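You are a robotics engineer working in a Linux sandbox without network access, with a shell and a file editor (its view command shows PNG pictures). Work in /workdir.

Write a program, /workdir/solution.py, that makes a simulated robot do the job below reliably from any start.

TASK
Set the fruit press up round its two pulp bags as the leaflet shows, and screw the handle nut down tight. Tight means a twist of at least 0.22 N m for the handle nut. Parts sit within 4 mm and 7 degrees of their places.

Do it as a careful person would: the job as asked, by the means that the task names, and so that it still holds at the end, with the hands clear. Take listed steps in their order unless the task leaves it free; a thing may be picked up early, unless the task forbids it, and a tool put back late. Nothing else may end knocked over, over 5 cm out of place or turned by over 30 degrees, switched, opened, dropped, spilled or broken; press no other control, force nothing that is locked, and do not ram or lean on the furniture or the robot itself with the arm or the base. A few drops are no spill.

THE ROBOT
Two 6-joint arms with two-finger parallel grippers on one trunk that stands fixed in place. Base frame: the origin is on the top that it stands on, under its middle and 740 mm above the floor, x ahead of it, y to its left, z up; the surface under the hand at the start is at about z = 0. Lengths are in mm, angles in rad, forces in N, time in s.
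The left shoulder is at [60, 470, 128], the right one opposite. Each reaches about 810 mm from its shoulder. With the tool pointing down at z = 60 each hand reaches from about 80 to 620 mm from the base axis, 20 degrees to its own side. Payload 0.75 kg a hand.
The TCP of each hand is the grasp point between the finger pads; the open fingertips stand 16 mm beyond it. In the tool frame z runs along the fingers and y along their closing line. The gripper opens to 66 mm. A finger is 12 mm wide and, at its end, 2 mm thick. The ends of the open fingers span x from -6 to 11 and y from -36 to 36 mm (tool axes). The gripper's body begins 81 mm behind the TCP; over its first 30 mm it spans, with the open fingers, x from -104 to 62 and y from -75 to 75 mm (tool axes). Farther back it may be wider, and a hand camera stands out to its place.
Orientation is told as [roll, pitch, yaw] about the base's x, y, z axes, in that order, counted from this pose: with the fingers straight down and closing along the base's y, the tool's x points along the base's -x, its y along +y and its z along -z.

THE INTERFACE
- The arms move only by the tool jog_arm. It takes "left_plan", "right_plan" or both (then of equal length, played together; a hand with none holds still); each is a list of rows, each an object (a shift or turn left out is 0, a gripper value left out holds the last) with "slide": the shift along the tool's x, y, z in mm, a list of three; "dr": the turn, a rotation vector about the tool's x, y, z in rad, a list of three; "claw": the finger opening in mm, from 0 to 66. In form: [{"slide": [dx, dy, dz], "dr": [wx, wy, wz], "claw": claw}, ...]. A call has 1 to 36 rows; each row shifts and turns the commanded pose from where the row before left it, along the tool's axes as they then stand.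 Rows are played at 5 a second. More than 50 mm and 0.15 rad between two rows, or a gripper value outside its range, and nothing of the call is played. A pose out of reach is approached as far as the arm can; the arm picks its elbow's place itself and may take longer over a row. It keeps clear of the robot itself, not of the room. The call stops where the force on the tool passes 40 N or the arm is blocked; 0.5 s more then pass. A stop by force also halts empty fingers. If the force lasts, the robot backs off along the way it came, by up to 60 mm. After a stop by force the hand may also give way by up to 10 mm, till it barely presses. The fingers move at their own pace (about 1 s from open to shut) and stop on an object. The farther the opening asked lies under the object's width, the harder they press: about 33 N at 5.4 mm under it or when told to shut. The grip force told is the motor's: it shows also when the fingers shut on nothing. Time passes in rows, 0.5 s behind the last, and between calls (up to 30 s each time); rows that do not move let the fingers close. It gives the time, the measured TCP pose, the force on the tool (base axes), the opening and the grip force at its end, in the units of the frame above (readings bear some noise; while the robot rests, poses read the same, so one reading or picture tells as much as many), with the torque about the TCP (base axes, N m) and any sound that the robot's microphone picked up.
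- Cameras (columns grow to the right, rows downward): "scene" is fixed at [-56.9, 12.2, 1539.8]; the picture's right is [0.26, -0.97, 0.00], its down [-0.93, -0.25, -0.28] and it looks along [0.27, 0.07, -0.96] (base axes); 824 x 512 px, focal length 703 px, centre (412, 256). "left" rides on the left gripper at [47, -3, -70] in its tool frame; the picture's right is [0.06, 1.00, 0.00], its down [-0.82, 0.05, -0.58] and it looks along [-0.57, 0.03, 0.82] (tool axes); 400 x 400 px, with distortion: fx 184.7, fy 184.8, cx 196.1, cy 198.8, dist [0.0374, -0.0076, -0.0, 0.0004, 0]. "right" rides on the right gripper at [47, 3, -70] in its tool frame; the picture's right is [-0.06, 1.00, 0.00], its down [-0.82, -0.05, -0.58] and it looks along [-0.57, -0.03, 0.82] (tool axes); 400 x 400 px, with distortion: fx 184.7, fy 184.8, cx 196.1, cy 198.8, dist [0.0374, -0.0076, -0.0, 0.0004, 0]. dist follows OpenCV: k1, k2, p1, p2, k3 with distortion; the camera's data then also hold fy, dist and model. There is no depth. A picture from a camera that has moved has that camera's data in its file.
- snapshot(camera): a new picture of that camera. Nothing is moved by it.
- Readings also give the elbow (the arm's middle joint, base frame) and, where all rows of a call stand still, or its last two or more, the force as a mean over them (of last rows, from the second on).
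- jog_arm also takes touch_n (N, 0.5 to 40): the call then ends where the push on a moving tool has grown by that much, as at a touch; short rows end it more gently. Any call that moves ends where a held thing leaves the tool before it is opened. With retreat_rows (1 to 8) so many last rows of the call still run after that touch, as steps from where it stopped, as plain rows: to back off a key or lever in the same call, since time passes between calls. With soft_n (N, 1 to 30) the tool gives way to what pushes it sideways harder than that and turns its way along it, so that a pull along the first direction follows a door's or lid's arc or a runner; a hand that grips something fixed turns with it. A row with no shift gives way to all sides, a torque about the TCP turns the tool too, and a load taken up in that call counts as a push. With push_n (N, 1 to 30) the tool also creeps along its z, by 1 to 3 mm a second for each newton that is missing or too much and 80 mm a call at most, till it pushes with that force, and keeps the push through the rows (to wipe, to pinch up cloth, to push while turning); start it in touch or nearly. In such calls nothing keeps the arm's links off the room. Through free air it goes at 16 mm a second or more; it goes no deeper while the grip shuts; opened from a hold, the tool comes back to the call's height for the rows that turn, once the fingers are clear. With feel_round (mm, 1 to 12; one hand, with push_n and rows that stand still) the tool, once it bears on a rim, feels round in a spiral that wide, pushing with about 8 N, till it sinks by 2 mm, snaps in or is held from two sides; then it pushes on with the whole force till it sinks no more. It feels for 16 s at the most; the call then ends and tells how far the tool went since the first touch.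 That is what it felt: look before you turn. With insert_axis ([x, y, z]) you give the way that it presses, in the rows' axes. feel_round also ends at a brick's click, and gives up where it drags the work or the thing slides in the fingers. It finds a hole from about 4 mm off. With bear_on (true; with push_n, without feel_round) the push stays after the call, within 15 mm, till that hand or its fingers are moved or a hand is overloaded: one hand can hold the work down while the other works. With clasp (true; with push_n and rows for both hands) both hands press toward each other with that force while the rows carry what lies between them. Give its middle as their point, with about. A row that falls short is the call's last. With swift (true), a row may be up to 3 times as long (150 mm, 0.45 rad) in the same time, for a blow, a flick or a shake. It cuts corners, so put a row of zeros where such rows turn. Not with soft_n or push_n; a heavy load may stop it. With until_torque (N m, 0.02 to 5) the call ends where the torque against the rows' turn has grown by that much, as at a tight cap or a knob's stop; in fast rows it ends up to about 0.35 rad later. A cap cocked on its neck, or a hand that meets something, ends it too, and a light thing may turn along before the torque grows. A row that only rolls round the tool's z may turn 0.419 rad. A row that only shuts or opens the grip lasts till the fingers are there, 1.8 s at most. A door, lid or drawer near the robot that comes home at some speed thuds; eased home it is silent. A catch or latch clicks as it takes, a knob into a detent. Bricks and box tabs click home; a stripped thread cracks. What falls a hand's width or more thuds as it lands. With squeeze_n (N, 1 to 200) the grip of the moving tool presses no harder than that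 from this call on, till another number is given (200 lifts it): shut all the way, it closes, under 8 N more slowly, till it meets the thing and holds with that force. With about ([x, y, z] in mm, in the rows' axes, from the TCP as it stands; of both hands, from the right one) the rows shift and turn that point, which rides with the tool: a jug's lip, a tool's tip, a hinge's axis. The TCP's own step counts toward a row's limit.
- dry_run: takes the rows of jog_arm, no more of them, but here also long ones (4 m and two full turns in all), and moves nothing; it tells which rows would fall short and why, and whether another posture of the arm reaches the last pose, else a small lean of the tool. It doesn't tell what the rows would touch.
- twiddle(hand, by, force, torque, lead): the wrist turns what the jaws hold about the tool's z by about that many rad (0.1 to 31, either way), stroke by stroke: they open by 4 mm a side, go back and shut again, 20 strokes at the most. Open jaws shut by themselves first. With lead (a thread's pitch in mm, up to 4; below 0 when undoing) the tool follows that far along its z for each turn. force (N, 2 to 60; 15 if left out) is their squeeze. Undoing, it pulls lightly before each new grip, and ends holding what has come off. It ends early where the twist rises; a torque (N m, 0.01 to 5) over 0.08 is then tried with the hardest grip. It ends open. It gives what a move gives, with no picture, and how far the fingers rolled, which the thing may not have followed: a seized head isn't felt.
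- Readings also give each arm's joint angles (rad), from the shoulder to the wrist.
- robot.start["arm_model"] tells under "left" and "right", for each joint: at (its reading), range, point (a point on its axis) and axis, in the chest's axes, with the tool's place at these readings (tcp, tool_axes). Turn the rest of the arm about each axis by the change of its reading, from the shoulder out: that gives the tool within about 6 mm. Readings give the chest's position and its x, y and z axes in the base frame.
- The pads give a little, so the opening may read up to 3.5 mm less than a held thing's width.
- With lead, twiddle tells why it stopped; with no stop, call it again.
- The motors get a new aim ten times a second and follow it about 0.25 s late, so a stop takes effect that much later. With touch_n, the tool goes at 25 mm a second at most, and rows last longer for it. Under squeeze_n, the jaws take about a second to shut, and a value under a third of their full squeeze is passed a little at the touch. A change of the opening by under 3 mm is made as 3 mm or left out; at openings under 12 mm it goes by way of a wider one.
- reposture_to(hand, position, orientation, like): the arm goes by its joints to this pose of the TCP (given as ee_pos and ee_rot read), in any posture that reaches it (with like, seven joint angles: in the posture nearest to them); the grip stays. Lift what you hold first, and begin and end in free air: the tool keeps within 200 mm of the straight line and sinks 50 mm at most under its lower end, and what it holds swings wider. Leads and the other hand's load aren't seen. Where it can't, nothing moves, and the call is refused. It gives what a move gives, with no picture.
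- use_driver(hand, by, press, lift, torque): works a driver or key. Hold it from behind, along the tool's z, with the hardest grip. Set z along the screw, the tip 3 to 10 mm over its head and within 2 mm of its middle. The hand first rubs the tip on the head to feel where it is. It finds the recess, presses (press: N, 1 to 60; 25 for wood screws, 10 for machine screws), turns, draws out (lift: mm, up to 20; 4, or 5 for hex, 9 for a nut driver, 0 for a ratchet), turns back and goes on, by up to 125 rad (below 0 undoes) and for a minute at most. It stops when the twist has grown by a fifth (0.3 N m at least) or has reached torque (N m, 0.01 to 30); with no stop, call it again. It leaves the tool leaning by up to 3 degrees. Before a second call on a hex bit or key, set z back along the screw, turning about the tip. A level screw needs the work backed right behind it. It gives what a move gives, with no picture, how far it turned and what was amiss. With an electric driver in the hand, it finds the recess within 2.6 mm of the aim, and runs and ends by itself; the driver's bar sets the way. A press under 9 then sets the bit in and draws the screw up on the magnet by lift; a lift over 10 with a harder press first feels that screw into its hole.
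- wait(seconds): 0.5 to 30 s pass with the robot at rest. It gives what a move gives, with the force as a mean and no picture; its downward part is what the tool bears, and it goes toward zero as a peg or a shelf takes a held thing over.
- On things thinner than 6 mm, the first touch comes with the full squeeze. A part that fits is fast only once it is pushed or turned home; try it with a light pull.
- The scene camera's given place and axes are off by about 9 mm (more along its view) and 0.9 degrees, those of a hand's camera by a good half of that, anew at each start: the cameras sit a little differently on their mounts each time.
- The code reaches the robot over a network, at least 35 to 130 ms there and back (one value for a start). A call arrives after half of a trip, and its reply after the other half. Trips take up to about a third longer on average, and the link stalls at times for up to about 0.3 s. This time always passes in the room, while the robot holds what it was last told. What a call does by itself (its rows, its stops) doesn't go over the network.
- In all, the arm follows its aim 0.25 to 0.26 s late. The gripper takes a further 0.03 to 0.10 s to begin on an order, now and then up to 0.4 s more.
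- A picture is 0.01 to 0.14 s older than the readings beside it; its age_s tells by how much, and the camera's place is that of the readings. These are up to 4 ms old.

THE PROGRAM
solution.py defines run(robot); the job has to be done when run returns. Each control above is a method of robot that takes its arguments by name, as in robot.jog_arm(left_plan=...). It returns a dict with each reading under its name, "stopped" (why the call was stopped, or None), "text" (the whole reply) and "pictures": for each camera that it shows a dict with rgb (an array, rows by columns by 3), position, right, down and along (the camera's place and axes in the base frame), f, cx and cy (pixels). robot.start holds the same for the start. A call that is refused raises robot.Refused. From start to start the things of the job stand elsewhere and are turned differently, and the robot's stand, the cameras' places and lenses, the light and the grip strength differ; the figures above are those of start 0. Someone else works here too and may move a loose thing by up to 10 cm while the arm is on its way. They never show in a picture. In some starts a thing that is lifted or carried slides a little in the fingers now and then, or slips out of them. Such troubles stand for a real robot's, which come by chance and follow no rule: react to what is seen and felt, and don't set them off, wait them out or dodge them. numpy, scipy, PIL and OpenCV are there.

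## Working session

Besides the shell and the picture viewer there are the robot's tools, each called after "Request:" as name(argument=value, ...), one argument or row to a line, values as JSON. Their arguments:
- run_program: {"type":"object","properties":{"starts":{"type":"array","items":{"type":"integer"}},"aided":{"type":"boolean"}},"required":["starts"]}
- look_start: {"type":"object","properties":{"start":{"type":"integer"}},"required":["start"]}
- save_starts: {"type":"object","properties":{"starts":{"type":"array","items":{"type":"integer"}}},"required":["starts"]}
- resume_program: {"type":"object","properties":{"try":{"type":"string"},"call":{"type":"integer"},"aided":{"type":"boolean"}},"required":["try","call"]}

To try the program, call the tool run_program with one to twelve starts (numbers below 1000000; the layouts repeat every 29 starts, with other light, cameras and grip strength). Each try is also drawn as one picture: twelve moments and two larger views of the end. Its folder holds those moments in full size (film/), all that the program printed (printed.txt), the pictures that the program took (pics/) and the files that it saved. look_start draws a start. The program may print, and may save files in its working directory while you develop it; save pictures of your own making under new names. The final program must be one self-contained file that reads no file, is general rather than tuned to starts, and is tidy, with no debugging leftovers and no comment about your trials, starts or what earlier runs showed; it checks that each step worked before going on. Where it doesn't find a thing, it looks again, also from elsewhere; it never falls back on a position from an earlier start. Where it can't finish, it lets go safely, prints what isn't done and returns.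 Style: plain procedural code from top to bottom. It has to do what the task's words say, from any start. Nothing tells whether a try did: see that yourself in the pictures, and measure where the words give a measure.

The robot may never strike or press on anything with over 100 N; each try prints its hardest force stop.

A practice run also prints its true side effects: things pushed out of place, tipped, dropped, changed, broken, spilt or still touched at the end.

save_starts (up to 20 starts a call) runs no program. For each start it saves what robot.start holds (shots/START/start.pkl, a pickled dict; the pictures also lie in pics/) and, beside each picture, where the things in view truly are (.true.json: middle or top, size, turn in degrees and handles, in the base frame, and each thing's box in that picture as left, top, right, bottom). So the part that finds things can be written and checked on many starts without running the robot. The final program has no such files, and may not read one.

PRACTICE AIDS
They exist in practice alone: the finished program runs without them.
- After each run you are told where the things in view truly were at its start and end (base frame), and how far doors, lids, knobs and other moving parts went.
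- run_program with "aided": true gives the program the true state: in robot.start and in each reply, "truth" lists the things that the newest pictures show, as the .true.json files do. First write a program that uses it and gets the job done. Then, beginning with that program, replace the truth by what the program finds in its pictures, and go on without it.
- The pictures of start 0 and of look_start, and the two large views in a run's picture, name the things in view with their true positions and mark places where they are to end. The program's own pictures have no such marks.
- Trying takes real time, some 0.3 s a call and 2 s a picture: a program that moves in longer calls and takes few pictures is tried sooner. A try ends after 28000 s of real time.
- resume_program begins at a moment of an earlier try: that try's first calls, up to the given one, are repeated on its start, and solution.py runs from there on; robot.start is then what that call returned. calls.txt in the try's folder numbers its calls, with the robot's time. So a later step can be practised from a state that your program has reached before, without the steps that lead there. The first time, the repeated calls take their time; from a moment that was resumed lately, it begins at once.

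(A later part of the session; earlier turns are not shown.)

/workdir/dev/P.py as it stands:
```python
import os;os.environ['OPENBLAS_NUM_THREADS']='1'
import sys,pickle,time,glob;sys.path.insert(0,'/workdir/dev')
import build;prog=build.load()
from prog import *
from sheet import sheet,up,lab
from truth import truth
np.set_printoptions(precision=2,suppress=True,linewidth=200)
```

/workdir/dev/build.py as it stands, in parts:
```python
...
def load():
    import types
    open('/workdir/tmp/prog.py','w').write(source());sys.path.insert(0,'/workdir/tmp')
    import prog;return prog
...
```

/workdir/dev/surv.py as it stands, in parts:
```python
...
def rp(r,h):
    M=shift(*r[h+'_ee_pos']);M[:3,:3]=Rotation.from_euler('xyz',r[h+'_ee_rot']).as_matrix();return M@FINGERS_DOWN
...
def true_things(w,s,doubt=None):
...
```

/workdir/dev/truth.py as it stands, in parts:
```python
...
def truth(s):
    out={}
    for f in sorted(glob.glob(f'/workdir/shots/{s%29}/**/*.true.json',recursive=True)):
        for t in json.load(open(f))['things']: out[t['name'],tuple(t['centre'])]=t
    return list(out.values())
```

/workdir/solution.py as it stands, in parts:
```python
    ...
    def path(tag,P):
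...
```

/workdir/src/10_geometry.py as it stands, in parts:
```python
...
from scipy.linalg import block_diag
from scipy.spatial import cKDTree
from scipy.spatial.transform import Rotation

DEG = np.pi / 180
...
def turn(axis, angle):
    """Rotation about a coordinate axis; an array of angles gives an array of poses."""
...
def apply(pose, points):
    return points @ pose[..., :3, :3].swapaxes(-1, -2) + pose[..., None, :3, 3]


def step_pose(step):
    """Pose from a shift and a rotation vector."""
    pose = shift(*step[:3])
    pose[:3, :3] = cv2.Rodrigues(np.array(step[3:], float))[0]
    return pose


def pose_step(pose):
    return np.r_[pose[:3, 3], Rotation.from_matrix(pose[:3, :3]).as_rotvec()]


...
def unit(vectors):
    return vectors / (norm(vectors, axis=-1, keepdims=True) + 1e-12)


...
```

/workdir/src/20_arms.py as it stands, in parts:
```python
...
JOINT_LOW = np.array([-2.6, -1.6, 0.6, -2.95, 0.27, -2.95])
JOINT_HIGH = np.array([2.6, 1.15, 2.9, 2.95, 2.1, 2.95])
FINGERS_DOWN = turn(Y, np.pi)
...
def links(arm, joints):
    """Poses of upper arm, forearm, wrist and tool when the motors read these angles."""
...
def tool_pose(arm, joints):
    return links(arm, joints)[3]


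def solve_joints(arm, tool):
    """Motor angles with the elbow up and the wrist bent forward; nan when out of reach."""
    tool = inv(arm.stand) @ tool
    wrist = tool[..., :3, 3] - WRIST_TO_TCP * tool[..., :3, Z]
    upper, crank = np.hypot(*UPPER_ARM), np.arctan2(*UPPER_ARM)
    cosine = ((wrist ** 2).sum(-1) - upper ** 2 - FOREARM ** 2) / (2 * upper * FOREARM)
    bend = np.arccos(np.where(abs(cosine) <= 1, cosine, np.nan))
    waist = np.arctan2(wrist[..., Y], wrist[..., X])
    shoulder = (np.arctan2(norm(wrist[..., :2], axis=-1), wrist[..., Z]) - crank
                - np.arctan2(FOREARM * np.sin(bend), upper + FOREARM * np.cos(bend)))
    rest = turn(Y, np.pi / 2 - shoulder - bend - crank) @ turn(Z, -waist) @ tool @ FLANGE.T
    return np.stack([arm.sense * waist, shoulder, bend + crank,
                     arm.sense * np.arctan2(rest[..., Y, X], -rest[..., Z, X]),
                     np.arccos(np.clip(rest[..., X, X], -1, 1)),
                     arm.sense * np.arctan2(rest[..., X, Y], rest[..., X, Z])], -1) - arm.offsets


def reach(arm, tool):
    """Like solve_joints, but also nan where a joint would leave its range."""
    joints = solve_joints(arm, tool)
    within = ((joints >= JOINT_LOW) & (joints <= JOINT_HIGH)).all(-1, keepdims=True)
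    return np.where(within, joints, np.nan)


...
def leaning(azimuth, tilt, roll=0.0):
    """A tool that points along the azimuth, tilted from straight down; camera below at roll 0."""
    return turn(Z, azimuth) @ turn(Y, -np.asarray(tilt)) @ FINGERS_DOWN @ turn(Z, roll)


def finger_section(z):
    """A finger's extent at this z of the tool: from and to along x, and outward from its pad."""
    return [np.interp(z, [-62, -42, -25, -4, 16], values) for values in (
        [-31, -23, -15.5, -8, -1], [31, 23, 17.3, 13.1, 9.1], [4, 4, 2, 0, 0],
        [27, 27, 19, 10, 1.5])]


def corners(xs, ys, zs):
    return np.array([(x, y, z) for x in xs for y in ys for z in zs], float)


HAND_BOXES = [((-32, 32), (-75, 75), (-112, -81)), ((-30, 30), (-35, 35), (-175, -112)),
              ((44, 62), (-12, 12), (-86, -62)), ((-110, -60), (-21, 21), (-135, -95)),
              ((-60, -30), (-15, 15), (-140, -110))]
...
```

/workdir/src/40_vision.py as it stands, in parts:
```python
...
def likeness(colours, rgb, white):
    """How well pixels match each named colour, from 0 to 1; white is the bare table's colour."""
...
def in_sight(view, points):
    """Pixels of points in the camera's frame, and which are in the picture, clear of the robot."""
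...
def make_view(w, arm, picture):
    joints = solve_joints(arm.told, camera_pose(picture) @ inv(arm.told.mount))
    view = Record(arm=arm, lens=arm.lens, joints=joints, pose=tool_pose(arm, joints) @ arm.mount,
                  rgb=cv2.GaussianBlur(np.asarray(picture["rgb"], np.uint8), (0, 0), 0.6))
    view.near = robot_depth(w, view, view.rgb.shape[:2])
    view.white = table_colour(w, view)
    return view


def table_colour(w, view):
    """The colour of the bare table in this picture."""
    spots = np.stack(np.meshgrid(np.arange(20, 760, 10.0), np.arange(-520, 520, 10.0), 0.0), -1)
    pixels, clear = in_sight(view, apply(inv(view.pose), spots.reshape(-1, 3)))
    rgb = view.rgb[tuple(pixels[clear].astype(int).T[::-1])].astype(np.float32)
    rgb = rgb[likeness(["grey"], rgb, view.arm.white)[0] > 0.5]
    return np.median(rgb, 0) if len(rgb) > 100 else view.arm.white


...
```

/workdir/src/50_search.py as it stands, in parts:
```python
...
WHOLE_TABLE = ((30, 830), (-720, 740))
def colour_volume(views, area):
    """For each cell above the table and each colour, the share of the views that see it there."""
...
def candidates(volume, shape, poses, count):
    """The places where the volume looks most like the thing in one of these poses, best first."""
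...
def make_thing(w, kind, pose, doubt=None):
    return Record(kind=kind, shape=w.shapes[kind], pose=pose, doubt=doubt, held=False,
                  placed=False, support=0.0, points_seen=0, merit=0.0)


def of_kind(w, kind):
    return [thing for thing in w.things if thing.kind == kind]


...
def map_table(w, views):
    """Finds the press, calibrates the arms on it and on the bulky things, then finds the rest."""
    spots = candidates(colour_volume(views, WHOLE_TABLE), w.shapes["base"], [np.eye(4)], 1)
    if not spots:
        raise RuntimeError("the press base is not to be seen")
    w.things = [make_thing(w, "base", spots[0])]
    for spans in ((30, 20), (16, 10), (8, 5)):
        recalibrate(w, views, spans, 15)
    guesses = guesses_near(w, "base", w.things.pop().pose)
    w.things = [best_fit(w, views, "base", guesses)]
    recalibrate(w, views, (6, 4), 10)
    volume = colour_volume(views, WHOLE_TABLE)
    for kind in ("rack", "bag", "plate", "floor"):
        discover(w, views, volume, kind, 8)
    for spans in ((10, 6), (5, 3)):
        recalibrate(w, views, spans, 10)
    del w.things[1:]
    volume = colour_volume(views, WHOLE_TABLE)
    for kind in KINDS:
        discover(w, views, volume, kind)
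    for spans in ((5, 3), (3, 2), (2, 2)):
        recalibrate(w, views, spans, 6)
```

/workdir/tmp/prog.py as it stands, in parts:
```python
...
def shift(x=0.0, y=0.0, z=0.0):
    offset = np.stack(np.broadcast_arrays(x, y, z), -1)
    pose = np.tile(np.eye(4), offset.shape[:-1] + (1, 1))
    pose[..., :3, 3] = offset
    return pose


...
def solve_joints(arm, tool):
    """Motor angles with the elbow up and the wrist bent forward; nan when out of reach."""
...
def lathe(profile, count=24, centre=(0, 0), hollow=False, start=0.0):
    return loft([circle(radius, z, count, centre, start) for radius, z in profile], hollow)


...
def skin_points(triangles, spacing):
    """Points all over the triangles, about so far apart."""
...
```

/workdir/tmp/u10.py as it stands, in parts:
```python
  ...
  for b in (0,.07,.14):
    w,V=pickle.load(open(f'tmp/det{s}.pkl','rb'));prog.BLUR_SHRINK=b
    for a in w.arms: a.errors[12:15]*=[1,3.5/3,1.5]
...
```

View /workdir/tmp/a.png

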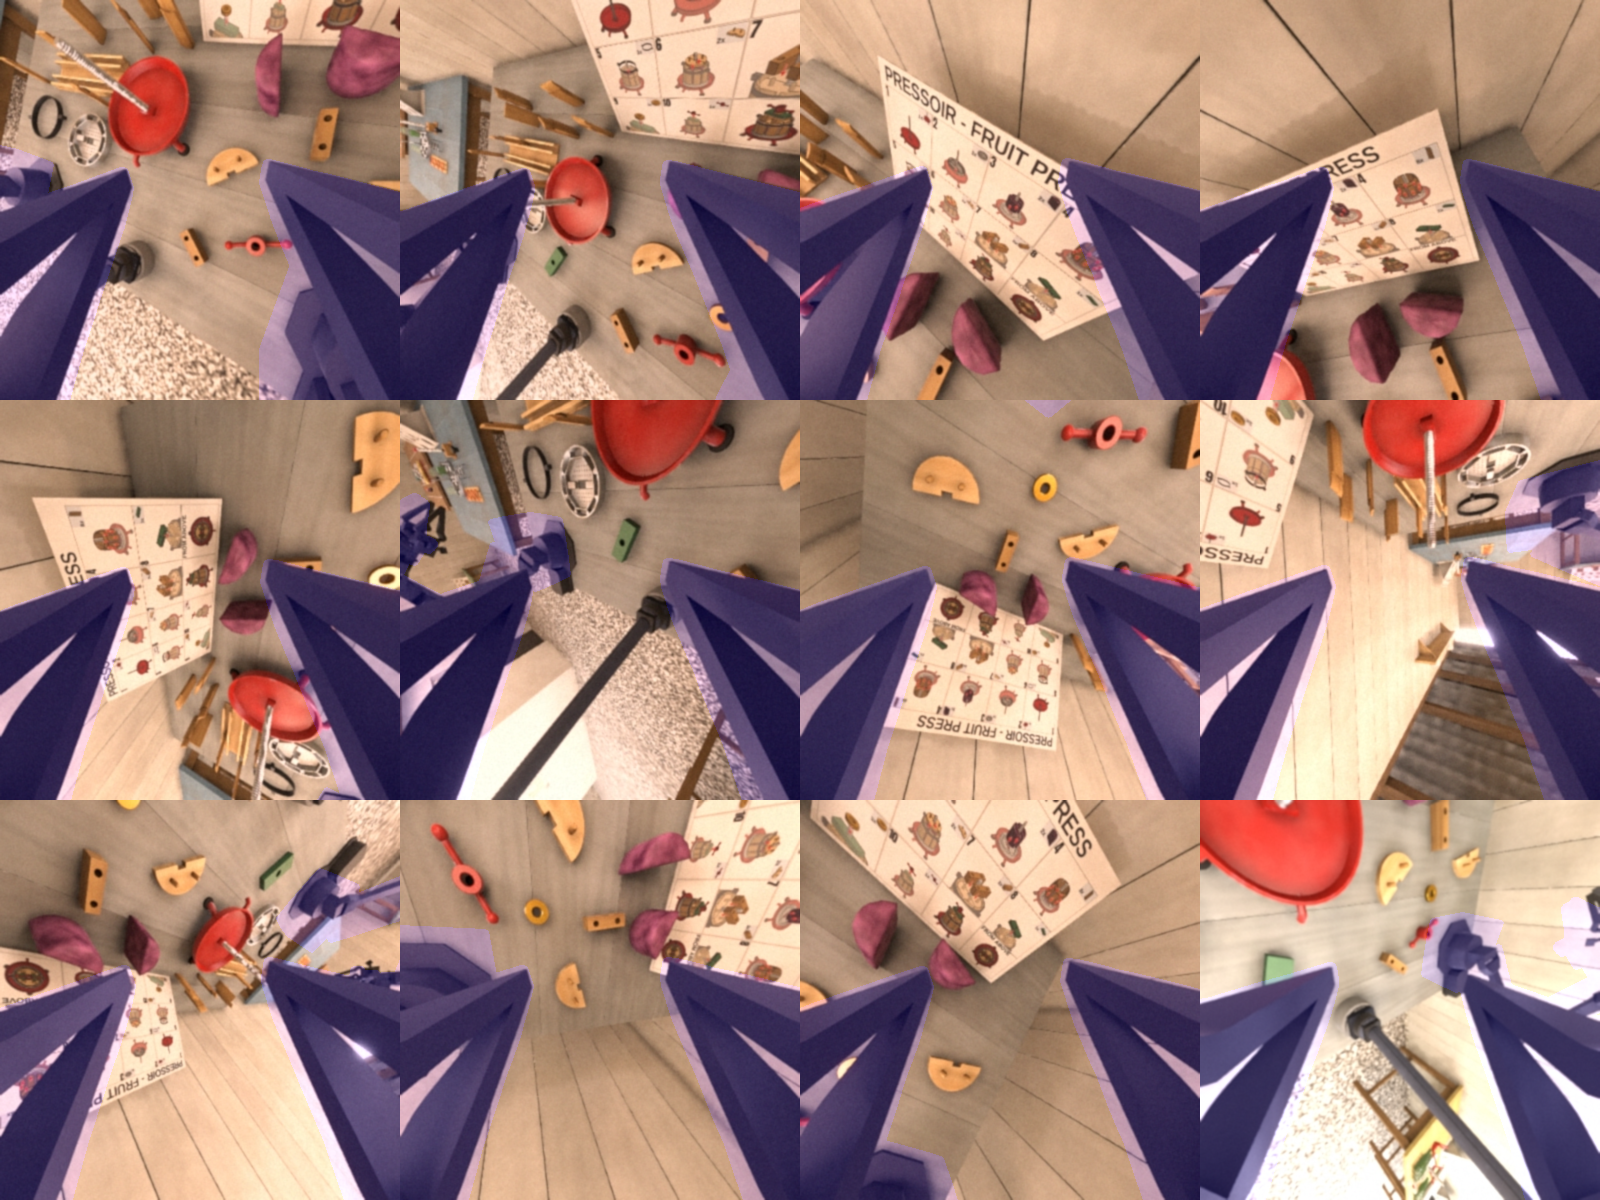

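```bash
cd /workdir && df -h . | tail -1; nproc; free -g | head -2; ls runs/009_start2 runs/009_start2/pics | head -40; cat > tmp/v2.py <<'E'
import sys;sys.path.insert(0,'dev')
from surv import *
L=pickle.load(open('runs/009_start2/log.pkl','rb'))
print(L[5]['pic'].keys(),L[5]['r'].keys());print(L[5]['r']['text'])
for s in range(29):
    r=pickle.load(open(f'shots/{s}/start.pkl','rb'))
    T=truth(s)
    d=sorted((round(min(np.hypot(t['centre'][0]-60,abs(t['centre'][1])-470),999)),t['name'][:6]) for t in T)[:2]
    q=[solve_joints(Record(sense=sg,stand=shift(60,-470.*sg,128),offsets=np.zeros(6)),rp(r,h)) for h,sg in (('left',-1),('right',1))]
    print(s,d,q[0][[2,4]],q[1][[2,4]],np.array(r['left_ee_pos']),np.array(r['right_ee_pos']),[t['centre'][:2] for t in T if t['name']=='press base'])
E
python tmp/v2.py
```

```text
/dev/vda        252G  2.2G   79G   3% /
2
               total        used        free      shared  buff/cache   available
Mem:               3           0           3           0           0           3
runs/009_start2:
calls.txt
film
film.png
log.pkl
pics
printed.txt
rec.pkl
solution.py

runs/009_start2/pics:
000_left.json
000_left.png
000_right.json
000_right.png
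000_scene.json
000_scene.png
006_scene.json
006_scene.png
009_left.json
009_left.png
011_left.json
011_left.png
015_left.json
015_left.png
019_left.json
019_left.png
022_left.json
022_left.png
024_left.json
024_left.png
027_left.json
027_left.png
029_left.json
029_left.png
032_left.json
032_left.png
035_left.json
035_left.png
037_left.json
dict_keys(['position', 'right', 'down', 'along', 'f', 'cx', 'cy', 'fy', 'dist', 'model', 'age_s', 'rgb']) dict_keys(['stopped', 'text', 'time', 'left_ee_pos', 'left_ee_rot', 'left_ft_force', 'left_ft_torque', 'left_grip_width', 'left_gripper_force', 'left_joint angles', 'left_elbow', 'right_ee_pos', 'right_ee_rot', 'right_ft_force', 'right_ft_torque', 'right_grip_width', 'right_gripper_force', 'right_joint angles', 'right_elbow', "left joints allow a turn about the tool's z of", 'chest position', 'chest axes'])
time: 15.9
left_ee_pos: [471.1, 218.9, 336.9]
left_ee_rot: [0.658, 0.452, -3.138]
left_ft_force: [-3.2, 1.2, -1.5]
left_ft_torque: [0.04, 0.05, -0.01]
left_grip_width: 66.0
left_gripper_force: 0.1
left_joint angles: [0.361, 0.035, 0.0, 1.358, 0.513, 1.152, -3.0]
left_elbow: [125.2, 445.0, 425.8]
right_ee_pos: [240.0, -451.7, 328.0]
right_ee_rot: [0.01, -0.744, 0.093]
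right_ft_force: [0.7, 1.0, 0.6]
right_ft_torque: [-0.03, 0.03, 0.01]
right_grip_width: 66.0
right_gripper_force: 0.0
right_joint angles: [0.079, -1.007, 0.0, 2.105, 0.021, 1.299, -0.016]
right_elbow: [-161.0, -487.0, 339.0]
left joints allow a turn about the tool's z of: [0.0, -5.934]
chest position: [-0.1, 0.0, 128.0]
chest axes: [[1.0, 0.0, 0.0], [0.0, 1.0, 0.0], [0.0, 0.0, 1.0]]
0 [(203, 'cage h'), (282, 'cage f')] [1.34 1.81] [0.62 1.96] [289.  204.9 294.6] [346.  -70.4 254. ] [[388.0, 102.0]]
1 [(239, 'cage h'), (320, 'cage f')] [1.4  1.81] [0.65 1.94] [278.9 218.6 298.7] [345.3 -73.7 253.7] [[418.0, 58.0]]
2 [(249, 'cage h'), (259, 'half-m')] [1.25 1.73] [1.23 1.78] [316.6 156.4 255.6] [ 310.6 -168.3  275.9] [[369.0, 54.0]]
3 [(208, 'cage h'), (251, 'cage f')] [1.45 1.76] [0.6  1.96] [384.  393.2 284.8] [286.8 -32.5 253.5] [[360.0, 97.0]]
4 [(200, 'cage h'), (292, 'cage f')] [1.36 1.7 ] [0.88 1.85] [306.4 176.  255.5] [339.1 -97.5 254.7] [[393.0, -15.0]]
5 [(256, 'cage h'), (325, 'cage f')] [1.43 1.69] [0.37 2.07] [297.7 190.4 255.6] [288.4 -19.3 253.9] [[394.0, 109.0]]
6 [(210, 'cage h'), (288, 'pulp b')] [0.74 1.91] [1.33 1.71] [343.1  80.9 253.9] [ 308.9 -170.3  255.2] [[395.0, -100.0]]
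7 [(209, 'cage h'), (234, 'cage f')] [1.44 1.68] [0.32 2.1 ] [296.  192.4 255.8] [349.3 -54.7 253.9] [[410.0, 93.0]]
8 [(217, 'cage f'), (294, 'cage h')] [1.29 1.72] [0.97 1.89] [313.1 164.  255.6] [271.7 -97.7 287.3] [[395.0, 100.0]]
9 [(149, 'oak st'), (225, 'cage h')] [1.47 1.67] [1.02 1.8 ] [309.9 733.5 245.7] [ 333.4 -118.3  254.5] [[400.0, 92.0]]
10 [(222, 'oak st'), (258, 'cage h')] [1.44 1.68] [0.44 2.04] [295.8 192.4 255.8] [348.6 -58.7 253.6] [[423.0, 82.0]]
11 [(193, 'cage h'), (196, 'oak st')] [1.41 1.69] [0.46 2.03] [347.1 231.7 255.1] [288.2 -23.2 253.5] [[337.0, 37.0]]
12 [(237, 'cage h'), (241, 'cage f')] [1.36 1.7 ] [0.92 1.83] [306.1 176.  255. ] [ 337.4 -103.4  254.5] [[395.0, 100.0]]
13 [(200, 'cage h'), (267, 'cage f')] [1.33 1.88] [0.24 2.13] [273.2 225.3 320. ] [288.4 -16.8 253.5] [[395.0, 100.0]]
14 [(235, 'oak st'), (237, 'cage h')] [1.07 1.87] [1.   1.81] [264.3 116.9 291.7] [ 333.8 -114.7  254.6] [[395.0, 100.0]]
15 [(258, 'cage h'), (272, 'cage f')] [1.27 1.72] [0.92 1.84] [314.9 159.  254.7] [ 337.8 -102.6  254.1] [[346.0, 62.0]]
16 [(237, 'cage f'), (287, 'cage h')] [1.3  1.77] [0.9  1.84] [302.3 182.8 278.9] [ 337.8 -100.3  254.5] [[395.0, 100.0]]
17 [(200, 'cage h'), (206, 'half-m')] [1.09 1.84] [1.08 1.78] [320.1 149.6 282.4] [ 329.7 -125.8  254.5] [[321.0, -11.0]]
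18 [(218, 'cage h'), (240, 'cage f')] [1.3  1.87] [0.32 2.09] [281.8 214.4 314.9] [349.2 -54.2 255.4] [[395.0, 100.0]]
19 [(207, 'oak st'), (218, 'cage h')] [1.42 1.69] [0.79 1.89] [345.6 235.1 255.4] [342.3 -86.4 253.8] [[421.0, 104.0]]
20 [(211, 'cage h'), (239, 'cage f')] [1.67 1.77] [1.18 1.79] [266.8 638.4 286.5] [ 315.3 -157.9  276. ] [[347.0, 51.0]]
21 [(228, 'cage h'), (326, 'half-m')] [1.47 1.67] [1.33 1.89] [389.4 624.4 246.5] [ 272.8 -224.6  321.3] [[390.0, -114.0]]
22 [(181, 'oak st'), (218, 'cage h')] [1.35 1.7 ] [0.68 1.93] [307.7 173.4 254.9] [286.  -38.6 254. ] [[395.0, 100.0]]
23 [(195, 'cage h'), (257, 'half-m')] [1.41 1.69] [0.62 1.96] [300.4 186.  255.1] [346.2 -70.1 253.5] [[380.0, 106.0]]
24 [(186, 'oak st'), (270, 'cage h')] [1.47 1.67] [0.69 1.92] [290.1 751.5 246.8] [344.6 -76.8 253.5] [[383.0, 109.0]]
25 [(221, 'cage h'), (304, 'press ')] [1.23 1.73] [0.98 1.91] [318.6 153.  255.2] [ 268.3 -106.6  296.8] [[345.0, -50.0]]
26 [(277, 'cage h'), (302, 'cage f')] [1.12 1.86] [0.96 1.82] [312.8 164.8 296. ] [ 335.8 -108.2  254.6] [[408.0, 100.0]]
27 [(221, 'cage h'), (270, 'cage f')] [1.68 1.66] [0.36 2.08] [346.1 374.7 255.8] [288.5 -19.4 254.1] [[395.0, 100.0]]
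28 [(263, 'cage h'), (290, 'oak st')] [1.47 1.66] [1.28 1.72] [323.6 720.4 245.2] [ 314.4 -160.7  255.1] [[391.0, 46.0]]
```

```bash
cd /workdir && python - <<'E'
import re
p='src/20_arms.py';s=open(p).read()
s=s.replace('"""Motor angles with the elbow up and the wrist bent forward; nan when out of reach."""','"""Motor angles for a tool pose, with the elbow up and the wrist bent forward."""')
s=s.replace("bend = np.arccos(np.where(abs(cosine) <= 1, cosine, np.nan))","bend = np.arccos(np.clip(cosine, -1, 1))")
s=s.replace('"""Like solve_joints, but also nan where a joint would leave its range."""','"""Like solve_joints, but nan where a joint would leave its range."""')
open(p,'w').write(s)
p='src/40_vision.py';s=open(p).read()
s=s.replace('''    view.white = table_colour(w, view)
    return view


def table_colour(w, view):
    """The colour of the bare table in this picture."""
    spots = np.stack(np.meshgrid(np.arange(20, 760, 10.0), np.arange(-520, 520, 10.0), 0.0), -1)
    pixels, clear = in_sight(view, apply(inv(view.pose), spots.reshape(-1, 3)))
    rgb = view.rgb[tuple(pixels[clear].astype(int).T[::-1])].astype(np.float32)
    rgb = rgb[likeness(["grey"], rgb, view.arm.white)[0] > 0.5]
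    return np.median(rgb, 0) if len(rgb) > 100 else view.arm.white
''','''    spots = corners(np.arange(20, 700, 10), np.arange(-520, 520, 10), [0])
    pixels, clear = in_sight(view, apply(inv(view.pose), spots))
    view.table = view.rgb[tuple(pixels[clear].astype(int).T[::-1])].astype(np.float32)
    view.white = table_colour(view)
    return view


def table_colour(view):
    """The colour of the bare table in this picture."""
    bare = view.table[likeness(["grey"], view.table, view.arm.white)[0] > 0.5]
    return np.median(bare, 0) if len(bare) > 100 else view.arm.white


def balance_white(w, views):
    for arm in w.arms:
        arm.white = np.median(np.vstack([view.table for view in views if view.arm is arm]), 0)
    for view in views:
        view.white = table_colour(view)
''')
open(p,'w').write(s)
p='src/50_search.py';s=open(p).read()
s=s.replace('''    spots = candidates(colour_volume(views, WHOLE_TABLE), w.shapes["base"], [np.eye(4)], 1)''','''    balance_white(w, views)
    spots = candidates(colour_volume(views, WHOLE_TABLE), w.shapes["base"], [np.eye(4)], 1)''')
open(p,'w').write(s)
p='src/10_geometry.py';s=open(p).read()
s=s.replace("from scipy.spatial import cKDTree\n","from scipy.optimize import linear_sum_assignment\nfrom scipy.sparse.csgraph import dijkstra\nfrom scipy.spatial import cKDTree\n")
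open(p,'w').write(s)
E
cat > src/60_room.py <<'E'


# ---------------------------------------------------------------- keeping clear

BACK_WALL, SIDE_WALLS, FAR = 795.0, 800.0, 60.0
PARKED = np.array([0.1, -1.0, 2.1, 0, 1.3, 0])
JOINT_LEVERS = np.array([500, 450, 350, 140, 200, 110.0])


def box_balls(sides, cell):
    """Balls (x, y, z, radius) that fill a box."""
    counts = [max(1, round((high - low) / cell)) for low, high in sides]
    centres = corners(*[np.linspace(*side, 2 * n + 1)[1::2] for side, n in zip(sides, counts)])
    return np.c_[centres, np.full(len(centres), 0.5 * norm(np.ptp(sides, axis=1) / counts))]


def finger_balls():
    balls = []
    for z in (14.5, 11.5, 8, 3.5, -2, -9, -17, -27, -39, -53, -68):
        low, high, inner, outer = finger_section(z)
        radius = (outer - inner) / 2 + 0.6
        balls += [(x, (inner + outer) / 2, z, radius)
                  for x in np.linspace(low + 0.8 * radius, high - 0.8 * radius, 3)]
    return np.array(balls)


FINGER = finger_balls()
BODY = np.vstack([box_balls(sides, 26) for sides in HAND_BOXES])
HAND = np.vstack([FINGER, FINGER * (1, -1, 1, 1), BODY])
HAND_SPREAD = np.outer(np.repeat([0.5, -0.5, 0], [len(FINGER), len(FINGER), len(BODY)]), (0, 1, 0))
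FORE_BALLS = np.array([(x, 0, 0, 42) for x in range(0, 331, 30)], float)
UPPER_BALLS = np.array([(max(0, z - 240), 0, z, 52) for z in range(100, 301, 40)], float)
RADII = np.r_[HAND[:, 3], FORE_BALLS[:, 3], UPPER_BALLS[:, 3]]


def hand_centres(opening):
    return HAND[:, :3] + np.multiply.outer(opening, HAND_SPREAD)


def ball_centres(arm, joints, opening):
    upper, fore, _, tool = links(arm, joints)
    return np.concatenate([apply(tool, hand_centres(opening)), apply(fore, FORE_BALLS[:, :3]),
                           apply(upper, UPPER_BALLS[:, :3])], -2)


def arm_skin(arm, joints, opening):
    """Points all over the arm in one posture or several."""
    directions = unit(np.delete(corners(*[(-1, 0, 1)] * 3), 13, 0))
    centres = ball_centres(arm, joints, opening)
    return (centres[..., None, :] + RADII[:, None, None] * directions).reshape(-1, 3)


def fixtures():
    """Points all over the arms' pedestals and the camera post between them."""
    solids = [lathe([(55, 0), (55, 50), (30, 60), (30, 700)])]
    solids += [lathe([(108, 0), (108, 30), (68, 35), (68, 150)], centre=(60, y)) for y in (470, -470)]
    return np.vstack([skin_points(vertices[faces], 6) for vertices, faces in solids])


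def other_arm(w, arm):
    return w.arms[arm is w.arms[0]]


def make_room(w, without=(), extra=()):
    """All that stands on the table, but for some things, and with some more points."""
    points = [apply(thing.pose, thing.shape.skin) for thing in w.things
              if not thing.held and not any(thing is item for item in without)]
    return cKDTree(np.vstack([w.fixtures, *points, *extra]), 32, False, balanced_tree=False)


def room_round(w, arm):
    """The room as this arm finds it, with the other arm in it."""
    other = other_arm(w, arm)
    extra = [arm_skin(other, other.joints, other.opening)]
    if other.load:
        extra.append(apply(other.load.pose, other.load.shape.skin))
    return make_room(w, extra=extra)


def ball_gaps(room, centres, radii, far):
    """How far each ball is from the room, the table and the walls, up to far."""
    gaps = np.empty(centres.shape[:-1])
    for group in (radii < 13, (radii >= 13) & (radii < 35), radii >= 35):
        if group.any():
            gaps[..., group] = room.query(centres[..., group, :], eps=0.03,
                                          distance_upper_bound=far + radii[group].max())[0]
    planes = np.minimum(BACK_WALL - centres[..., X], SIDE_WALLS - abs(centres[..., Y]))
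    return np.minimum(np.minimum(gaps, np.minimum(planes, centres[..., Z] + 2.5)) - radii, far)


def clearance(room, arm, joints, opening, load=None, far=FAR):
    """The least gap between the arm, with a load given by points in its tool's frame, and all else."""
    centres = ball_centres(arm, joints, opening)
    gaps = ball_gaps(room, centres, RADII, far).min(-1)
    bulky = np.flatnonzero((HAND[:, 3] > 10) & (HAND[:, Z] > -130))[::2]
    points, radii = centres[..., bulky, :], RADII[bulky]
    if load is not None:
        carried, size = apply(tool_pose(arm, joints), load), np.full(len(load), 3.0)
        gaps = np.minimum(gaps, ball_gaps(room, carried, size, far).min(-1))
        points, radii = np.concatenate([points, carried[..., ::4, :]], -2), np.r_[radii, size[::4]]
    limbs = np.r_[len(HAND):len(HAND) + 9:2, len(RADII) - len(UPPER_BALLS):len(RADII)]
    own = norm(points[..., None, :] - centres[..., None, limbs, :], axis=-1)
    return np.minimum(gaps, 2 * (own - radii[:, None] - RADII[limbs] + 8).min((-1, -2)))


def load_points(arm):
    if not arm.load:
        return None
    skin = arm.load.shape.skin
    cells = np.round(skin / 13).astype(int) @ [1 << 24, 1 << 12, 1]
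    return apply(arm.grip, skin[np.unique(cells, return_index=True)[1]])


def way_points(arm, goal, extra):
    """Postures above the straight way to the goal, and extra ones scattered round it."""
    direct = np.linspace(arm.joints, goal, 5)
    tools = tool_pose(arm, direct)
    inward = unit((arm.stand - tools)[:, :2, 3]).T
    lifted = [reach(arm, shift(*(back * inward), up) @ tools)
              for up in (60, 130, 210) for back in (0, 90, 190)]
    drawn = [reach(arm, tools[[0, -1]] @ shift(z=-back)) for back in (40, 100)]
    folded = [direct + share * (PARKED - direct) * (0, 1, 1, 0, 0.5, 0) for share in (0.2, 0.5, 1)]
    nodes = np.vstack(lifted + drawn + folded)
    nodes = nodes[~np.isnan(nodes[:, 0])]
    random = np.random.default_rng(extra)
    scattered = random.choice(np.vstack([nodes, direct, direct]), extra) + random.normal(
        size=(extra, 6)) * random.uniform(10, 70, (extra, 1)) / JOINT_LEVERS
    return np.vstack([nodes, np.clip(scattered, JOINT_LOW, JOINT_HIGH)])


def find_route(w, arm, goal):
    """A way to the goal that keeps high and wide of all things: joint angles and their gaps."""
    room, load = room_round(w, arm), load_points(arm)
    ends = np.array([arm.joints, goal])
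    end_gaps = clearance(room, arm, ends, arm.opening, load)

    def toll(joints):
        gaps = clearance(room, arm, joints, arm.opening, load)
        away = norm((joints[:, None] - ends) * JOINT_LEVERS, axis=-1)
        needed = np.minimum((end_gaps - 2 + 0.12 * away).min(1), 14)
        points = HAND[:1, :3] if load is None else load
        height = apply(tool_pose(arm, joints), points)[..., Z].min(-1)
        cost = 1 + 8 * (1 - gaps / FAR) ** 3 + np.clip(170 - height, 0, None) / 25
        return np.where(gaps > needed, cost, np.inf), gaps

    for extra in (0, 60, 200):
        nodes = np.vstack([ends, way_points(arm, goal, extra)])
        tolls = toll(nodes)[0]
        lengths = norm((nodes[:, None] - nodes) * JOINT_LEVERS, axis=-1) + 1e-3
        costs, legs = lengths * (0.6 + 0.2 * (tolls[:, None] + tolls)) + 40, {}
        while len(legs) < 150:
            total, previous = dijkstra(costs, indices=1, return_predecessors=True)
            if np.isinf(total[0]):
                break
            stops = [0]
            while stops[-1] != 1:
                stops.append(previous[stops[-1]])
            route = list(zip(stops, stops[1:]))
            unknown = [leg for leg in route if leg not in legs]
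            if not unknown:
                return [np.concatenate([legs[leg][k] for leg in route]) for k in (0, 1)]
            for a, b in unknown:
                joints = np.linspace(nodes[a], nodes[b], int(lengths[a, b] / 18) + 2)[1:]
                cost, gaps = toll(joints)
                legs[a, b] = joints, gaps
                costs[a, b] = costs[b, a] = lengths[a, b] * cost.mean() + 40
    raise RuntimeError(f"the {arm.name} arm finds no clear way")
E
cat > src/70_motion.py <<'E'


# ---------------------------------------------------------------- moving the arms

FRICTION_LAG = np.array([1.5, 8, 6, 3, 3, 2]) / 1000


def tool_reading(reply, arm):
    pose = shift(*reply[arm.name + "_ee_pos"])
    pose[:3, :3] = Rotation.from_euler("xyz", reply[arm.name + "_ee_rot"]).as_matrix()
    return pose @ FINGERS_DOWN


def set_joints(arm, joints):
    arm.joints, arm.tool = joints, tool_pose(arm, joints)
    if arm.load:
        arm.load.pose = arm.tool @ arm.grip


def take_readings(w, reply):
    for arm in w.arms:
        set_joints(arm, solve_joints(arm.told, tool_reading(reply, arm)))
        arm.opening = float(reply[arm.name + "_grip_width"])
        arm.force = np.array(reply[arm.name + "_ft_force"])


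def jog(w, arm, rows, **options):
    """Plays the rows, and checks that nothing stopped them and that the load is still there."""
    for first in range(0, len(rows), 36):
        reply = w.robot.jog_arm(**{arm.name + "_plan": rows[first:first + 36]}, **options)
        take_readings(w, reply)
        if arm.load and arm.opening < arm.held_width / 2:
            arm.load.held, arm.load = False, None
            raise RuntimeError(f"a part slipped out of the {arm.name} hand")
        if reply["stopped"]:
            arm.lead = np.zeros(6)
            raise RuntimeError(f"the {arm.name} arm was stopped: {reply['stopped']}")


def set_fingers(w, arm, opening, **options):
    jog(w, arm, [{"claw": float(opening)}], **options)


def drive(w, arm, path, pace, opening=None):
    """Runs the arm through these joint angles at so many mm a row, leading it against friction."""
    path = np.vstack([arm.joints, path])
    tools = tool_pose(arm.told, path)
    steps = np.array([pose_step(step) for step in inv(tools[:-1]) @ tools[1:]])
    lengths = np.max([norm(steps[:, :3], axis=1), 290 * norm(steps[:, 3:], axis=1),
                      230 * abs(np.diff(path, axis=0)).max(1)], 0) + 1e-6
    along = np.r_[0, np.cumsum(lengths)]
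    fine = np.linspace(0, along[-1], 200)
    speed = np.interp(fine, along[1:], np.broadcast_to(pace, lengths.shape))
    speed[[0, -1]] = np.minimum(speed[[0, -1]], 2)
    speed = np.sqrt((speed ** 2 + 24 * abs(fine[:, None] - fine)).min(1))
    clock = np.r_[0, np.cumsum(np.diff(fine) * 2 / (speed[1:] + speed[:-1]))]
    marks = np.interp(np.linspace(0, clock[-1], int(clock[-1]) + 2), clock, fine)
    joints = np.stack([np.interp(marks, along, angles) for angles in path.T], 1)
    leads = [arm.lead]
    for change in np.diff(joints, axis=0):
        leads.append(np.clip(leads[-1] + 5 * change, -FRICTION_LAG, FRICTION_LAG))
    aims, arm.lead = tool_pose(arm.told, joints + leads), leads[-1]
    rows = [{"slide": step[:3].tolist(), "dr": step[3:].tolist()}
            for step in map(pose_step, inv(aims[:-1]) @ aims[1:])]
    if opening is not None:
        rows[-min(len(rows), 6)]["claw"] = float(opening)
    jog(w, arm, rows)


def straight(start, end):
    """Poses along the straight way from one pose to another, without the first."""
    step = pose_step(inv(start) @ end)
    count = int(max(norm(step[:3]), 200 * norm(step[3:])) / 8) + 1
    return np.array([start @ step_pose(step * (k + 1) / count) for k in range(count)])


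def glide(w, arm, tool, pace=10, opening=None):
    drive(w, arm, solve_joints(arm, straight(arm.tool, tool)), pace, opening)


def misfit(tool, goal, points):
    """How far the worst of these points of the tool is from where it should be."""
    return norm(apply(tool, points) - apply(goal, points), axis=1).max()


def settle(w, arm, tool, tolerance, points=corners([4], [-25, 25], [16])):
    """Corrects the soft arm until the given points of the tool are within the tolerance."""
    for attempt in range(8):
        if misfit(arm.tool, tool, points) < tolerance * (1 + attempt / 8):
            return
        glide(w, arm, tool, 6)


def travel(w, arm, goal, opening=None):
    if abs(goal - arm.joints).max() > 0.02:
        path, gaps = find_route(w, arm, goal)
        drive(w, arm, path, np.clip(0.9 * gaps, 8, 38), opening)
    elif opening is not None:
        set_fingers(w, arm, opening)


def look(w, arm):
    picture = w.robot.snapshot(camera=arm.name)["pictures"][arm.name]
    view = make_view(w, arm, picture)
    set_joints(arm, view.joints)
    return view
E
cat > src/80_plan.py <<'E'


# ---------------------------------------------------------------- planning

PAD_CENTRE = np.array([4, 0, 9.0])
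GAPE, STANDOFF, LIFT = 11.0, 70.0, 38.0
ROUND = range(0, 360, 30)

# Grips in a thing's frame: the pads' x and y, the lowest z of the fingertips, the tool's azimuths,
# the width between the pads and a price for being second best.
GRIPS = {
    "floor": [(0, 34, 7.5, [-90], 17, 0), (0, -34, 7.5, [90], 17, 0),
              (78, 0, 10, [90, -90], 5, 3), (-78, 0, 10, [90, -90], 5, 3)],
    "bag": [(0.5, y, 74, [90, -90], 41, 0) for y in (-15, 0, 15)],
    "stave": [(-1.9, 0, 96, [90, -90], 9.2, 0), (-2.5, 0, 92, [0, 180], 42, 0.5)],
    "hoop": [(0, y, 2, [90, -90], 11, 0) for y in (-85, 85)],
    "board": [(-5.5, y, 19, ROUND, 9.8, 0) for y in (-26, 26)],
    "block": [(x, 0, 15, [0, 180], 24, 0) for x in (-22, 0, 22)],
    "plate": [(0, y, 5, [90, -90], 40, abs(y) / 60) for y in (-28, -15, 0, 15, 28)],
    "washer": [(0, 0, 2, ROUND, 41, 0)],
    "nut": [(0, 0, 14, [-25, 0, 25, 155, 180, 205], 35, 0)]}

# In the leaflet's order. For each kind: its offset from the spindle and height over the tray, the
# turns about the spindle that give its places, and the stations on the way there, each as the
# distance outward from the place and the height above it.
STEPS = {kind: Record(offset=offset, turns=turns, stations=stations)
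         for kind, offset, turns, stations in (
    ("floor", (0, 0, 0), [0], [(0, 217), (0, 12)]),
    ("bag", (31.5, 0, 6), [0, 180], [(30, 40), (0, 21)]),
    ("stave", (66.5, 0, 6), range(0, 360, 45), [(28, 34), (0, 22)]),
    ("hoop", (0, 0, 100), [0], [(0, 120), (0, 31)]),
    ("board", (29.5, 0, 97.5), [0, 180], [(22, 48), (0, 33)]),
    ("block", (0, 26, 113.1), [0, 180], [(18, 44), (0, 29)]),
    ("plate", (0, 0, 147.1), [0], [(0, 72), (0, 60)]),
    ("washer", (0, 0, 168.9), [0], [(0, 50), (0, 38)]),
    ("nut", (0, 0, 199), [0], [(0, 20), (0, 8)]))}


def make_grips(kind, shape):
    """All ways to hold a thing: tool poses in its frame, with widths and prices."""
    poses, widths, prices = [], [], []
    for x, y, lowest, azimuths, width, price in GRIPS[kind]:
        for azimuth, tilt, roll in corners(azimuths, range(0, 81, 10), (0, 180)) * DEG:
            tool = leaning(azimuth, tilt, roll)
            pad, tips = apply(tool, PAD_CENTRE)[0], apply(tool, corners((-1, 9), [0], [16]))
            poses.append(shift(x - pad[X], y - pad[Y], lowest - tips[:, Z].min()) @ tool)
            widths.append(width)
            prices.append(price + (tilt / (50 * DEG)) ** 2)
    poses, widths, prices = np.array(poses), np.array(widths, float), np.array(prices)
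    gaps = cKDTree(shape.skin).query(apply(poses, hand_centres(widths + GAPE)),
                                     distance_upper_bound=40)[0] - HAND[:, 3]
    free = gaps.min(1) > 1
    return Record(poses=poses[free], widths=widths[free], prices=prices[free])


def free_places(w, kind):
    """The places still open to this kind; each is a list of poses that look alike."""
    step, alike = STEPS[kind], np.arange(0, 360, max(KINDS[kind].period, 60)) * DEG
    if kind == "nut":
        alike = np.arange(0, 360, 30) * DEG
    places = [w.tray @ turn(Z, angle * DEG) @ shift(*step.offset) @ turn(Z, alike)
              for angle in step.turns]
    taken = [thing.pose[:3, 3] for thing in of_kind(w, kind) if thing.placed]
    return [place for place in places if all(norm(place[0, :3, 3] - spot) > 15 for spot in taken)]


def stations_to(w, kind, seat):
    """Where a thing pauses on its way to a seat in the press."""
    outward = unit((seat - w.tray)[:2, 3])
    return np.array([shift(*(out * outward), up) @ seat for out, up in STEPS[kind].stations])


def strain(joints):
    """A price for postures near the ends of the joints' ranges; infinite beyond them."""
    slack = np.minimum(joints - JOINT_LOW, JOINT_HIGH - joints)
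    return np.nan_to_num((3 * np.clip(1 - slack / 0.3, 0, 1) ** 2).sum(-1), nan=np.inf)


def rate(room, arm, tools, openings):
    """A price for each row of tool poses that the hand is to pass through, one after another."""
    joints = reach(arm, tools)
    prices = strain(joints).max(1)
    prices[~(abs(np.diff(joints, axis=1)).max((1, 2)) < 1.2)] = np.inf
    gaps = np.full(len(tools), FAR)
    for k in range(tools.shape[1]):
        alive = np.isfinite(prices)
        if alive.any():
            gaps[alive] = np.minimum(gaps[alive], clearance(
                room, arm, joints[alive, k], openings[alive], far=14))
            prices[gaps < 0.5] = np.inf
    return prices + 6 * np.clip(1 - gaps / 14, 0, 1) ** 3


def pick_tools(pose, grips):
    """For each grip, the tool's way: looking, nearing, gripping and lifting."""
    tools = pose @ grips
    return np.stack([tools @ shift(z=-STANDOFF), tools @ shift(z=-25), tools,
                     shift(z=LIFT) @ tools], -3)


def put_tools(stations, seat, grips):
    """For each grip, the tool's way: through the stations, to the seat and back from it."""
    poses = [stations[0], (stations[0] + stations[-1]) / 2, stations[-1], seat]
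    return np.stack([pose @ grips for pose in poses]
                    + [seat @ grips @ shift(z=-back) for back in (20, 55)], -3)


def pick_prices(w, thing):
    """The price of picking the thing up, for each arm and grip."""
    room, grips = make_room(w, [thing]), w.grips[thing.kind]
    tools = pick_tools(thing.pose, grips.poses)
    return np.array([rate(room, arm, tools, grips.widths + GAPE) for arm in w.arms])


def put_prices(w, room, kind, place):
    """The price of putting a thing in this place, for each of its seats, each arm and each grip."""
    grips = w.grips[kind]
    return np.array([[rate(room, arm, put_tools(stations_to(w, kind, seat), seat, grips.poses),
                           grips.widths + GAPE) for arm in w.arms] for seat in place])


def cheapest(prices, count=1):
    """The indices of the lowest finite prices."""
    order = np.argsort(prices, axis=None)[:count]
    return [np.unravel_index(k, prices.shape) for k in order if np.isfinite(prices.flat[k])]


def make_move(w, thing, arm, grip, seat, final):
    grips = w.grips[thing.kind]
    stations = stations_to(w, thing.kind, seat) if final else shift(z=np.array([45, 12])) @ seat
    return Record(thing=thing, arm=w.arms[arm], grip=grips.poses[grip], width=grips.widths[grip],
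                  seat=seat, stations=stations, final=final)


def free_spots(w, thing, room):
    """Poses in which the thing could stand on the open table, and a price for each."""
    spots = corners(np.arange(130, 650, 25), np.arange(-400, 401, 25), [15])
    reach_out = norm(thing.shape.skin[:, :2], axis=1).max()
    gaps = np.min([room.query(spots + (0, 0, up), distance_upper_bound=250)[0]
                   for up in (0, 50, 100)], 0) - reach_out
    spots, gaps = spots[gaps > 18], gaps[gaps > 18]
    poses = shift(*spots.T[:2])[:, None] @ turn(Z, np.arange(0, 360, 20) * DEG)
    return poses.reshape(-1, 4, 4), np.repeat(3 * np.clip(1 - gaps / 80, 0, 1) ** 2, poses.shape[1])


def plan_regrip(w, thing, firsts, seconds):
    """A move to a spot on the table from which the thing can be taken with a better grip.

    firsts and seconds hold the prices, by arm and grip, of taking it now and of placing it later.
    """
    room, grips = make_room(w, [thing]), w.grips[thing.kind]
    spots, crowding = free_spots(w, thing, room)
    legs = []
    for prices in (firsts, seconds):
        options = cheapest(prices, 10)
        totals = [prices[arm, grip] + strain(reach(w.arms[arm], spots @ grips.poses[grip]))
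                  + strain(reach(w.arms[arm], spots @ grips.poses[grip] @ shift(z=-STANDOFF)))
                  for arm, grip in options]
        legs.append((options, np.reshape(totals, (len(options), len(spots)))))
    hope = crowding + sum(totals.min(0, initial=np.inf) for _, totals in legs)
    hope += np.random.default_rng(0).uniform(0, 1, len(hope))
    best, move = np.inf, None
    for (spot,) in cheapest(hope, 120):
        price, choices = crowding[spot], []
        for (options, totals), prices in zip(legs, (firsts, seconds)):
            arm, grip = options[totals[:, spot].argmin()]
            price += prices[arm, grip] + rate(room, w.arms[arm], pick_tools(
                spots[spot], grips.poses[[grip]]), grips.widths[[grip]] + GAPE)[0]
            choices.append((arm, grip))
        if price < best:
            best, move = price, make_move(w, thing, *choices[0], spots[spot], False)
    return move


def plan_move(w, kind):
    """The next move for this kind: straight into the press if it can be, else to a new grip."""
    things = [thing for thing in of_kind(w, kind) if not thing.placed]
    places, prices = free_places(w, kind), w.grips[kind].prices
    picks = [pick_prices(w, thing) + prices for thing in things]
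    room = make_room(w, [thing for thing in things if kind != "stave"])
    puts = [put_prices(w, room, kind, place) for place in places]
    direct = np.array([[(pick + put).min() for put in puts] for pick in picks])
    indirect = np.array([[pick.min() + (put + prices).min() + 5 + 10 * thing.regrips for put in puts]
                         for thing, pick in zip(things, picks)])
    pairs = list(zip(*linear_sum_assignment(np.minimum(np.minimum(direct, indirect), 100))))
    moves = []
    for i, j in pairs:
        if direct[i, j] <= indirect[i, j]:
            for seat, arm, grip in cheapest(picks[i] + puts[j]):
                move = make_move(w, things[i], arm, grip, places[j][seat], True)
                moves.append((direct[i, j] - move.width / 10, move))
    if moves:
        return min(moves, key=lambda item: item[0])[1]
    for i, j in sorted(pairs, key=lambda pair: indirect[pair]):
        move = plan_regrip(w, things[i], picks[i], puts[j].min(0) + prices)
        if move:
            return move
    raise RuntimeError(f"no way to bring a {kind} to its place")
E
python - <<'E'
p='/workdir/src/50_search.py';s=open(p).read()
s=s.replace("placed=False, support=0.0","placed=False, regrips=0, support=0.0")
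open(p,'w').write(s)
E
cat > dev/sim.py <<'E'
from surv import *
def blank():
    w=Record(shapes={k:v.make() for k,v in KINDS.items()},things=[],arms=[],fixtures=fixtures())
    w.grips={k:make_grips(k,w.shapes[k]) for k in GRIPS}
    for name,s in (('left',-1),('right',1)):
        a=Record(name=name,sense=s,stand=shift(60,-470.*s,128),offsets=np.zeros(6),opening=66.,load=None,mount=np.eye(4));set_joints(a,PARKED);w.arms.append(a)
    return w
def layout(w,s):
    w.things=true_things(w,s)
    b=of_kind(w,'base')[0];w.tray=b.pose@shift(z=49)
E
cat > tmp/v3.py <<'E'
import sys;sys.path.insert(0,'dev')
from sim import *
t=time.time();w=blank();print(time.time()-t,{k:len(g.poses) for k,g in w.grips.items()},len(RADII),len(w.fixtures))
for s in map(int,sys.argv[1:]):
    layout(w,s);t=time.time();out=[]
    try:
        old=pickle.load(open(f'tmp/det{s}.pkl','rb'))[0]
        w.things=[make_thing(w,x.kind,x.pose) for x in old.things];w.tray=w.things[0].pose@shift(z=49)
    except FileNotFoundError: pass
    for kind in STEPS:
        while any(not x.placed for x in of_kind(w,kind)):
            try: m=plan_move(w,kind)
            except RuntimeError as e:
                out.append('FAIL '+kind);x=[x for x in of_kind(w,kind) if not x.placed][0];x.pose=free_places(w,kind)[0][0];x.placed=True;continue
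            tilt=np.degrees(np.arccos(-m.grip[2,2]));g=clearance(make_room(w,[m.thing]),m.arm,reach(m.arm,pick_tools(m.thing.pose,m.grip)),m.width+GAPE).min()
            g2=clearance(make_room(w,[m.thing]),m.arm,reach(m.arm,put_tools(m.stations,m.seat,m.grip)),m.width+GAPE).min()
            out.append('%s%s%s%d/%d(%.0f,%.0f)'%(kind[:2],'' if m.final else '*',m.arm.name[0].upper(),tilt+.5,m.width,g,g2))
            m.thing.pose=m.seat;m.thing.placed=m.final;m.thing.regrips+=not m.final
            if m.thing.regrips>3: out.append('LOOP');m.thing.placed=True
    print(s,round(time.time()-t),' '.join(out),flush=True)
E
python tmp/v3.py 2 9 21 17 7 5
```

```text
0.3717641830444336 {'floor': 54, 'bag': 108, 'stave': 72, 'hoop': 44, 'board': 361, 'block': 108, 'plate': 172, 'washer': 216, 'nut': 88} 118 14164
2 4 flL30/5(10,10) baR20/41(22,1) ba*R0/41(14,14) baL20/41(17,1) stL20/42(17,14) stL30/9(25,11) stL30/9(15,6) stL30/9(20,6) stL30/9(6,6) st*L30/42(13,16) stR30/9(15,6) FAIL stave FAIL stave hoL20/11(5,8) boR30/9(22,8) boR40/9(22,4) blR50/24(18,4) bl*R0/24(17,17) blL20/24(14,9) plL30/40(8,12) waR50/41(5,6) nuR50/35(17,16)
9 5 flL40/17(10,5) FAIL bag FAIL bag stL20/42(22,14) stL40/9(22,11) stL30/9(25,6) stL30/9(16,6) stL30/9(23,6) stL30/9(24,6) stL30/9(15,6) st*L20/42(11,26) stR40/9(14,3) hoL10/11(4,8) boR40/9(14,5) bo*R0/9(21,2) boL20/9(9,6) blL30/24(18,8) bl*R0/24(17,17) blL20/24(16,9) plL30/40(2,12) waR50/41(5,3) nuR50/35(17,8)
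21 6 fl*L0/17(10,10) flR30/17(10,7) baR30/41(25,1) FAIL bag stL30/42(12,9) stL50/9(3,6) st*L0/9(18,22) stR30/9(15,11) st*L50/42(4,26) stR30/9(20,6) st*L50/42(1,26) stR30/9(19,6) FAIL stave FAIL stave FAIL stave hoL50/11(5,8) boR10/9(15,11) boR10/9(21,10) blR20/24(18,9) blR20/24(12,9) plR20/40(8,11) waR20/41(1,6) nuR20/35(17,20)
17 4 flL40/5(13,9) baR20/41(20,1) baR20/41(24,1) stL20/42(17,13) stL30/9(23,11) stL30/9(25,6) stL30/9(13,6) stL30/9(4,6) stL30/9(13,3) st*L60/42(4,26) stR30/9(11,6) FAIL stave hoL20/11(5,8) boR10/9(9,8) boR30/9(22,8) blR40/24(17,8) blR30/24(7,8) plR30/40(8,12) waR30/41(5,6) nuR30/35(17,20)
7 6 flL40/5(12,10) ba*R0/41(15,22) baL20/41(15,1) ba*R30/41(6,8) baL20/41(10,2) stL20/42(26,14) stL30/9(18,11) stL30/9(15,6) stL30/9(10,6) stL30/9(10,6) stL40/9(13,3) st*L30/42(7,26) stL30/9(22,6) st*L30/42(11,21) stR40/9(14,3) hoL10/11(4,8) boR40/9(8,5) bo*R10/9(15,21) boL30/9(17,8) bl*R0/24(17,17) blL30/24(15,8) bl*R0/24(17,17) blL20/24(12,9) plL20/40(8,11) waR50/41(5,3) nuR50/35(17,8)
5 5 flL30/17(10,7) baR40/41(13,1) ba*R30/41(8,20) baL20/41(20,1) stL20/42(20,14) stL40/9(12,11) stL30/9(13,6) stL40/9(10,6) stL50/9(2,6) stL40/9(2,3) st*L30/42(9,22) stR40/9(24,3) st*L50/42(4,25) stL30/9(19,6) hoL10/11(4,8) boL30/9(5,8) bo*R0/9(21,21) boL30/9(13,8) bl*R0/24(17,17) blL20/24(13,9) bl*R0/24(14,14) blL20/24(13,9) plL20/40(8,11) waR50/41(5,3) nuR60/35(4,14)
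```

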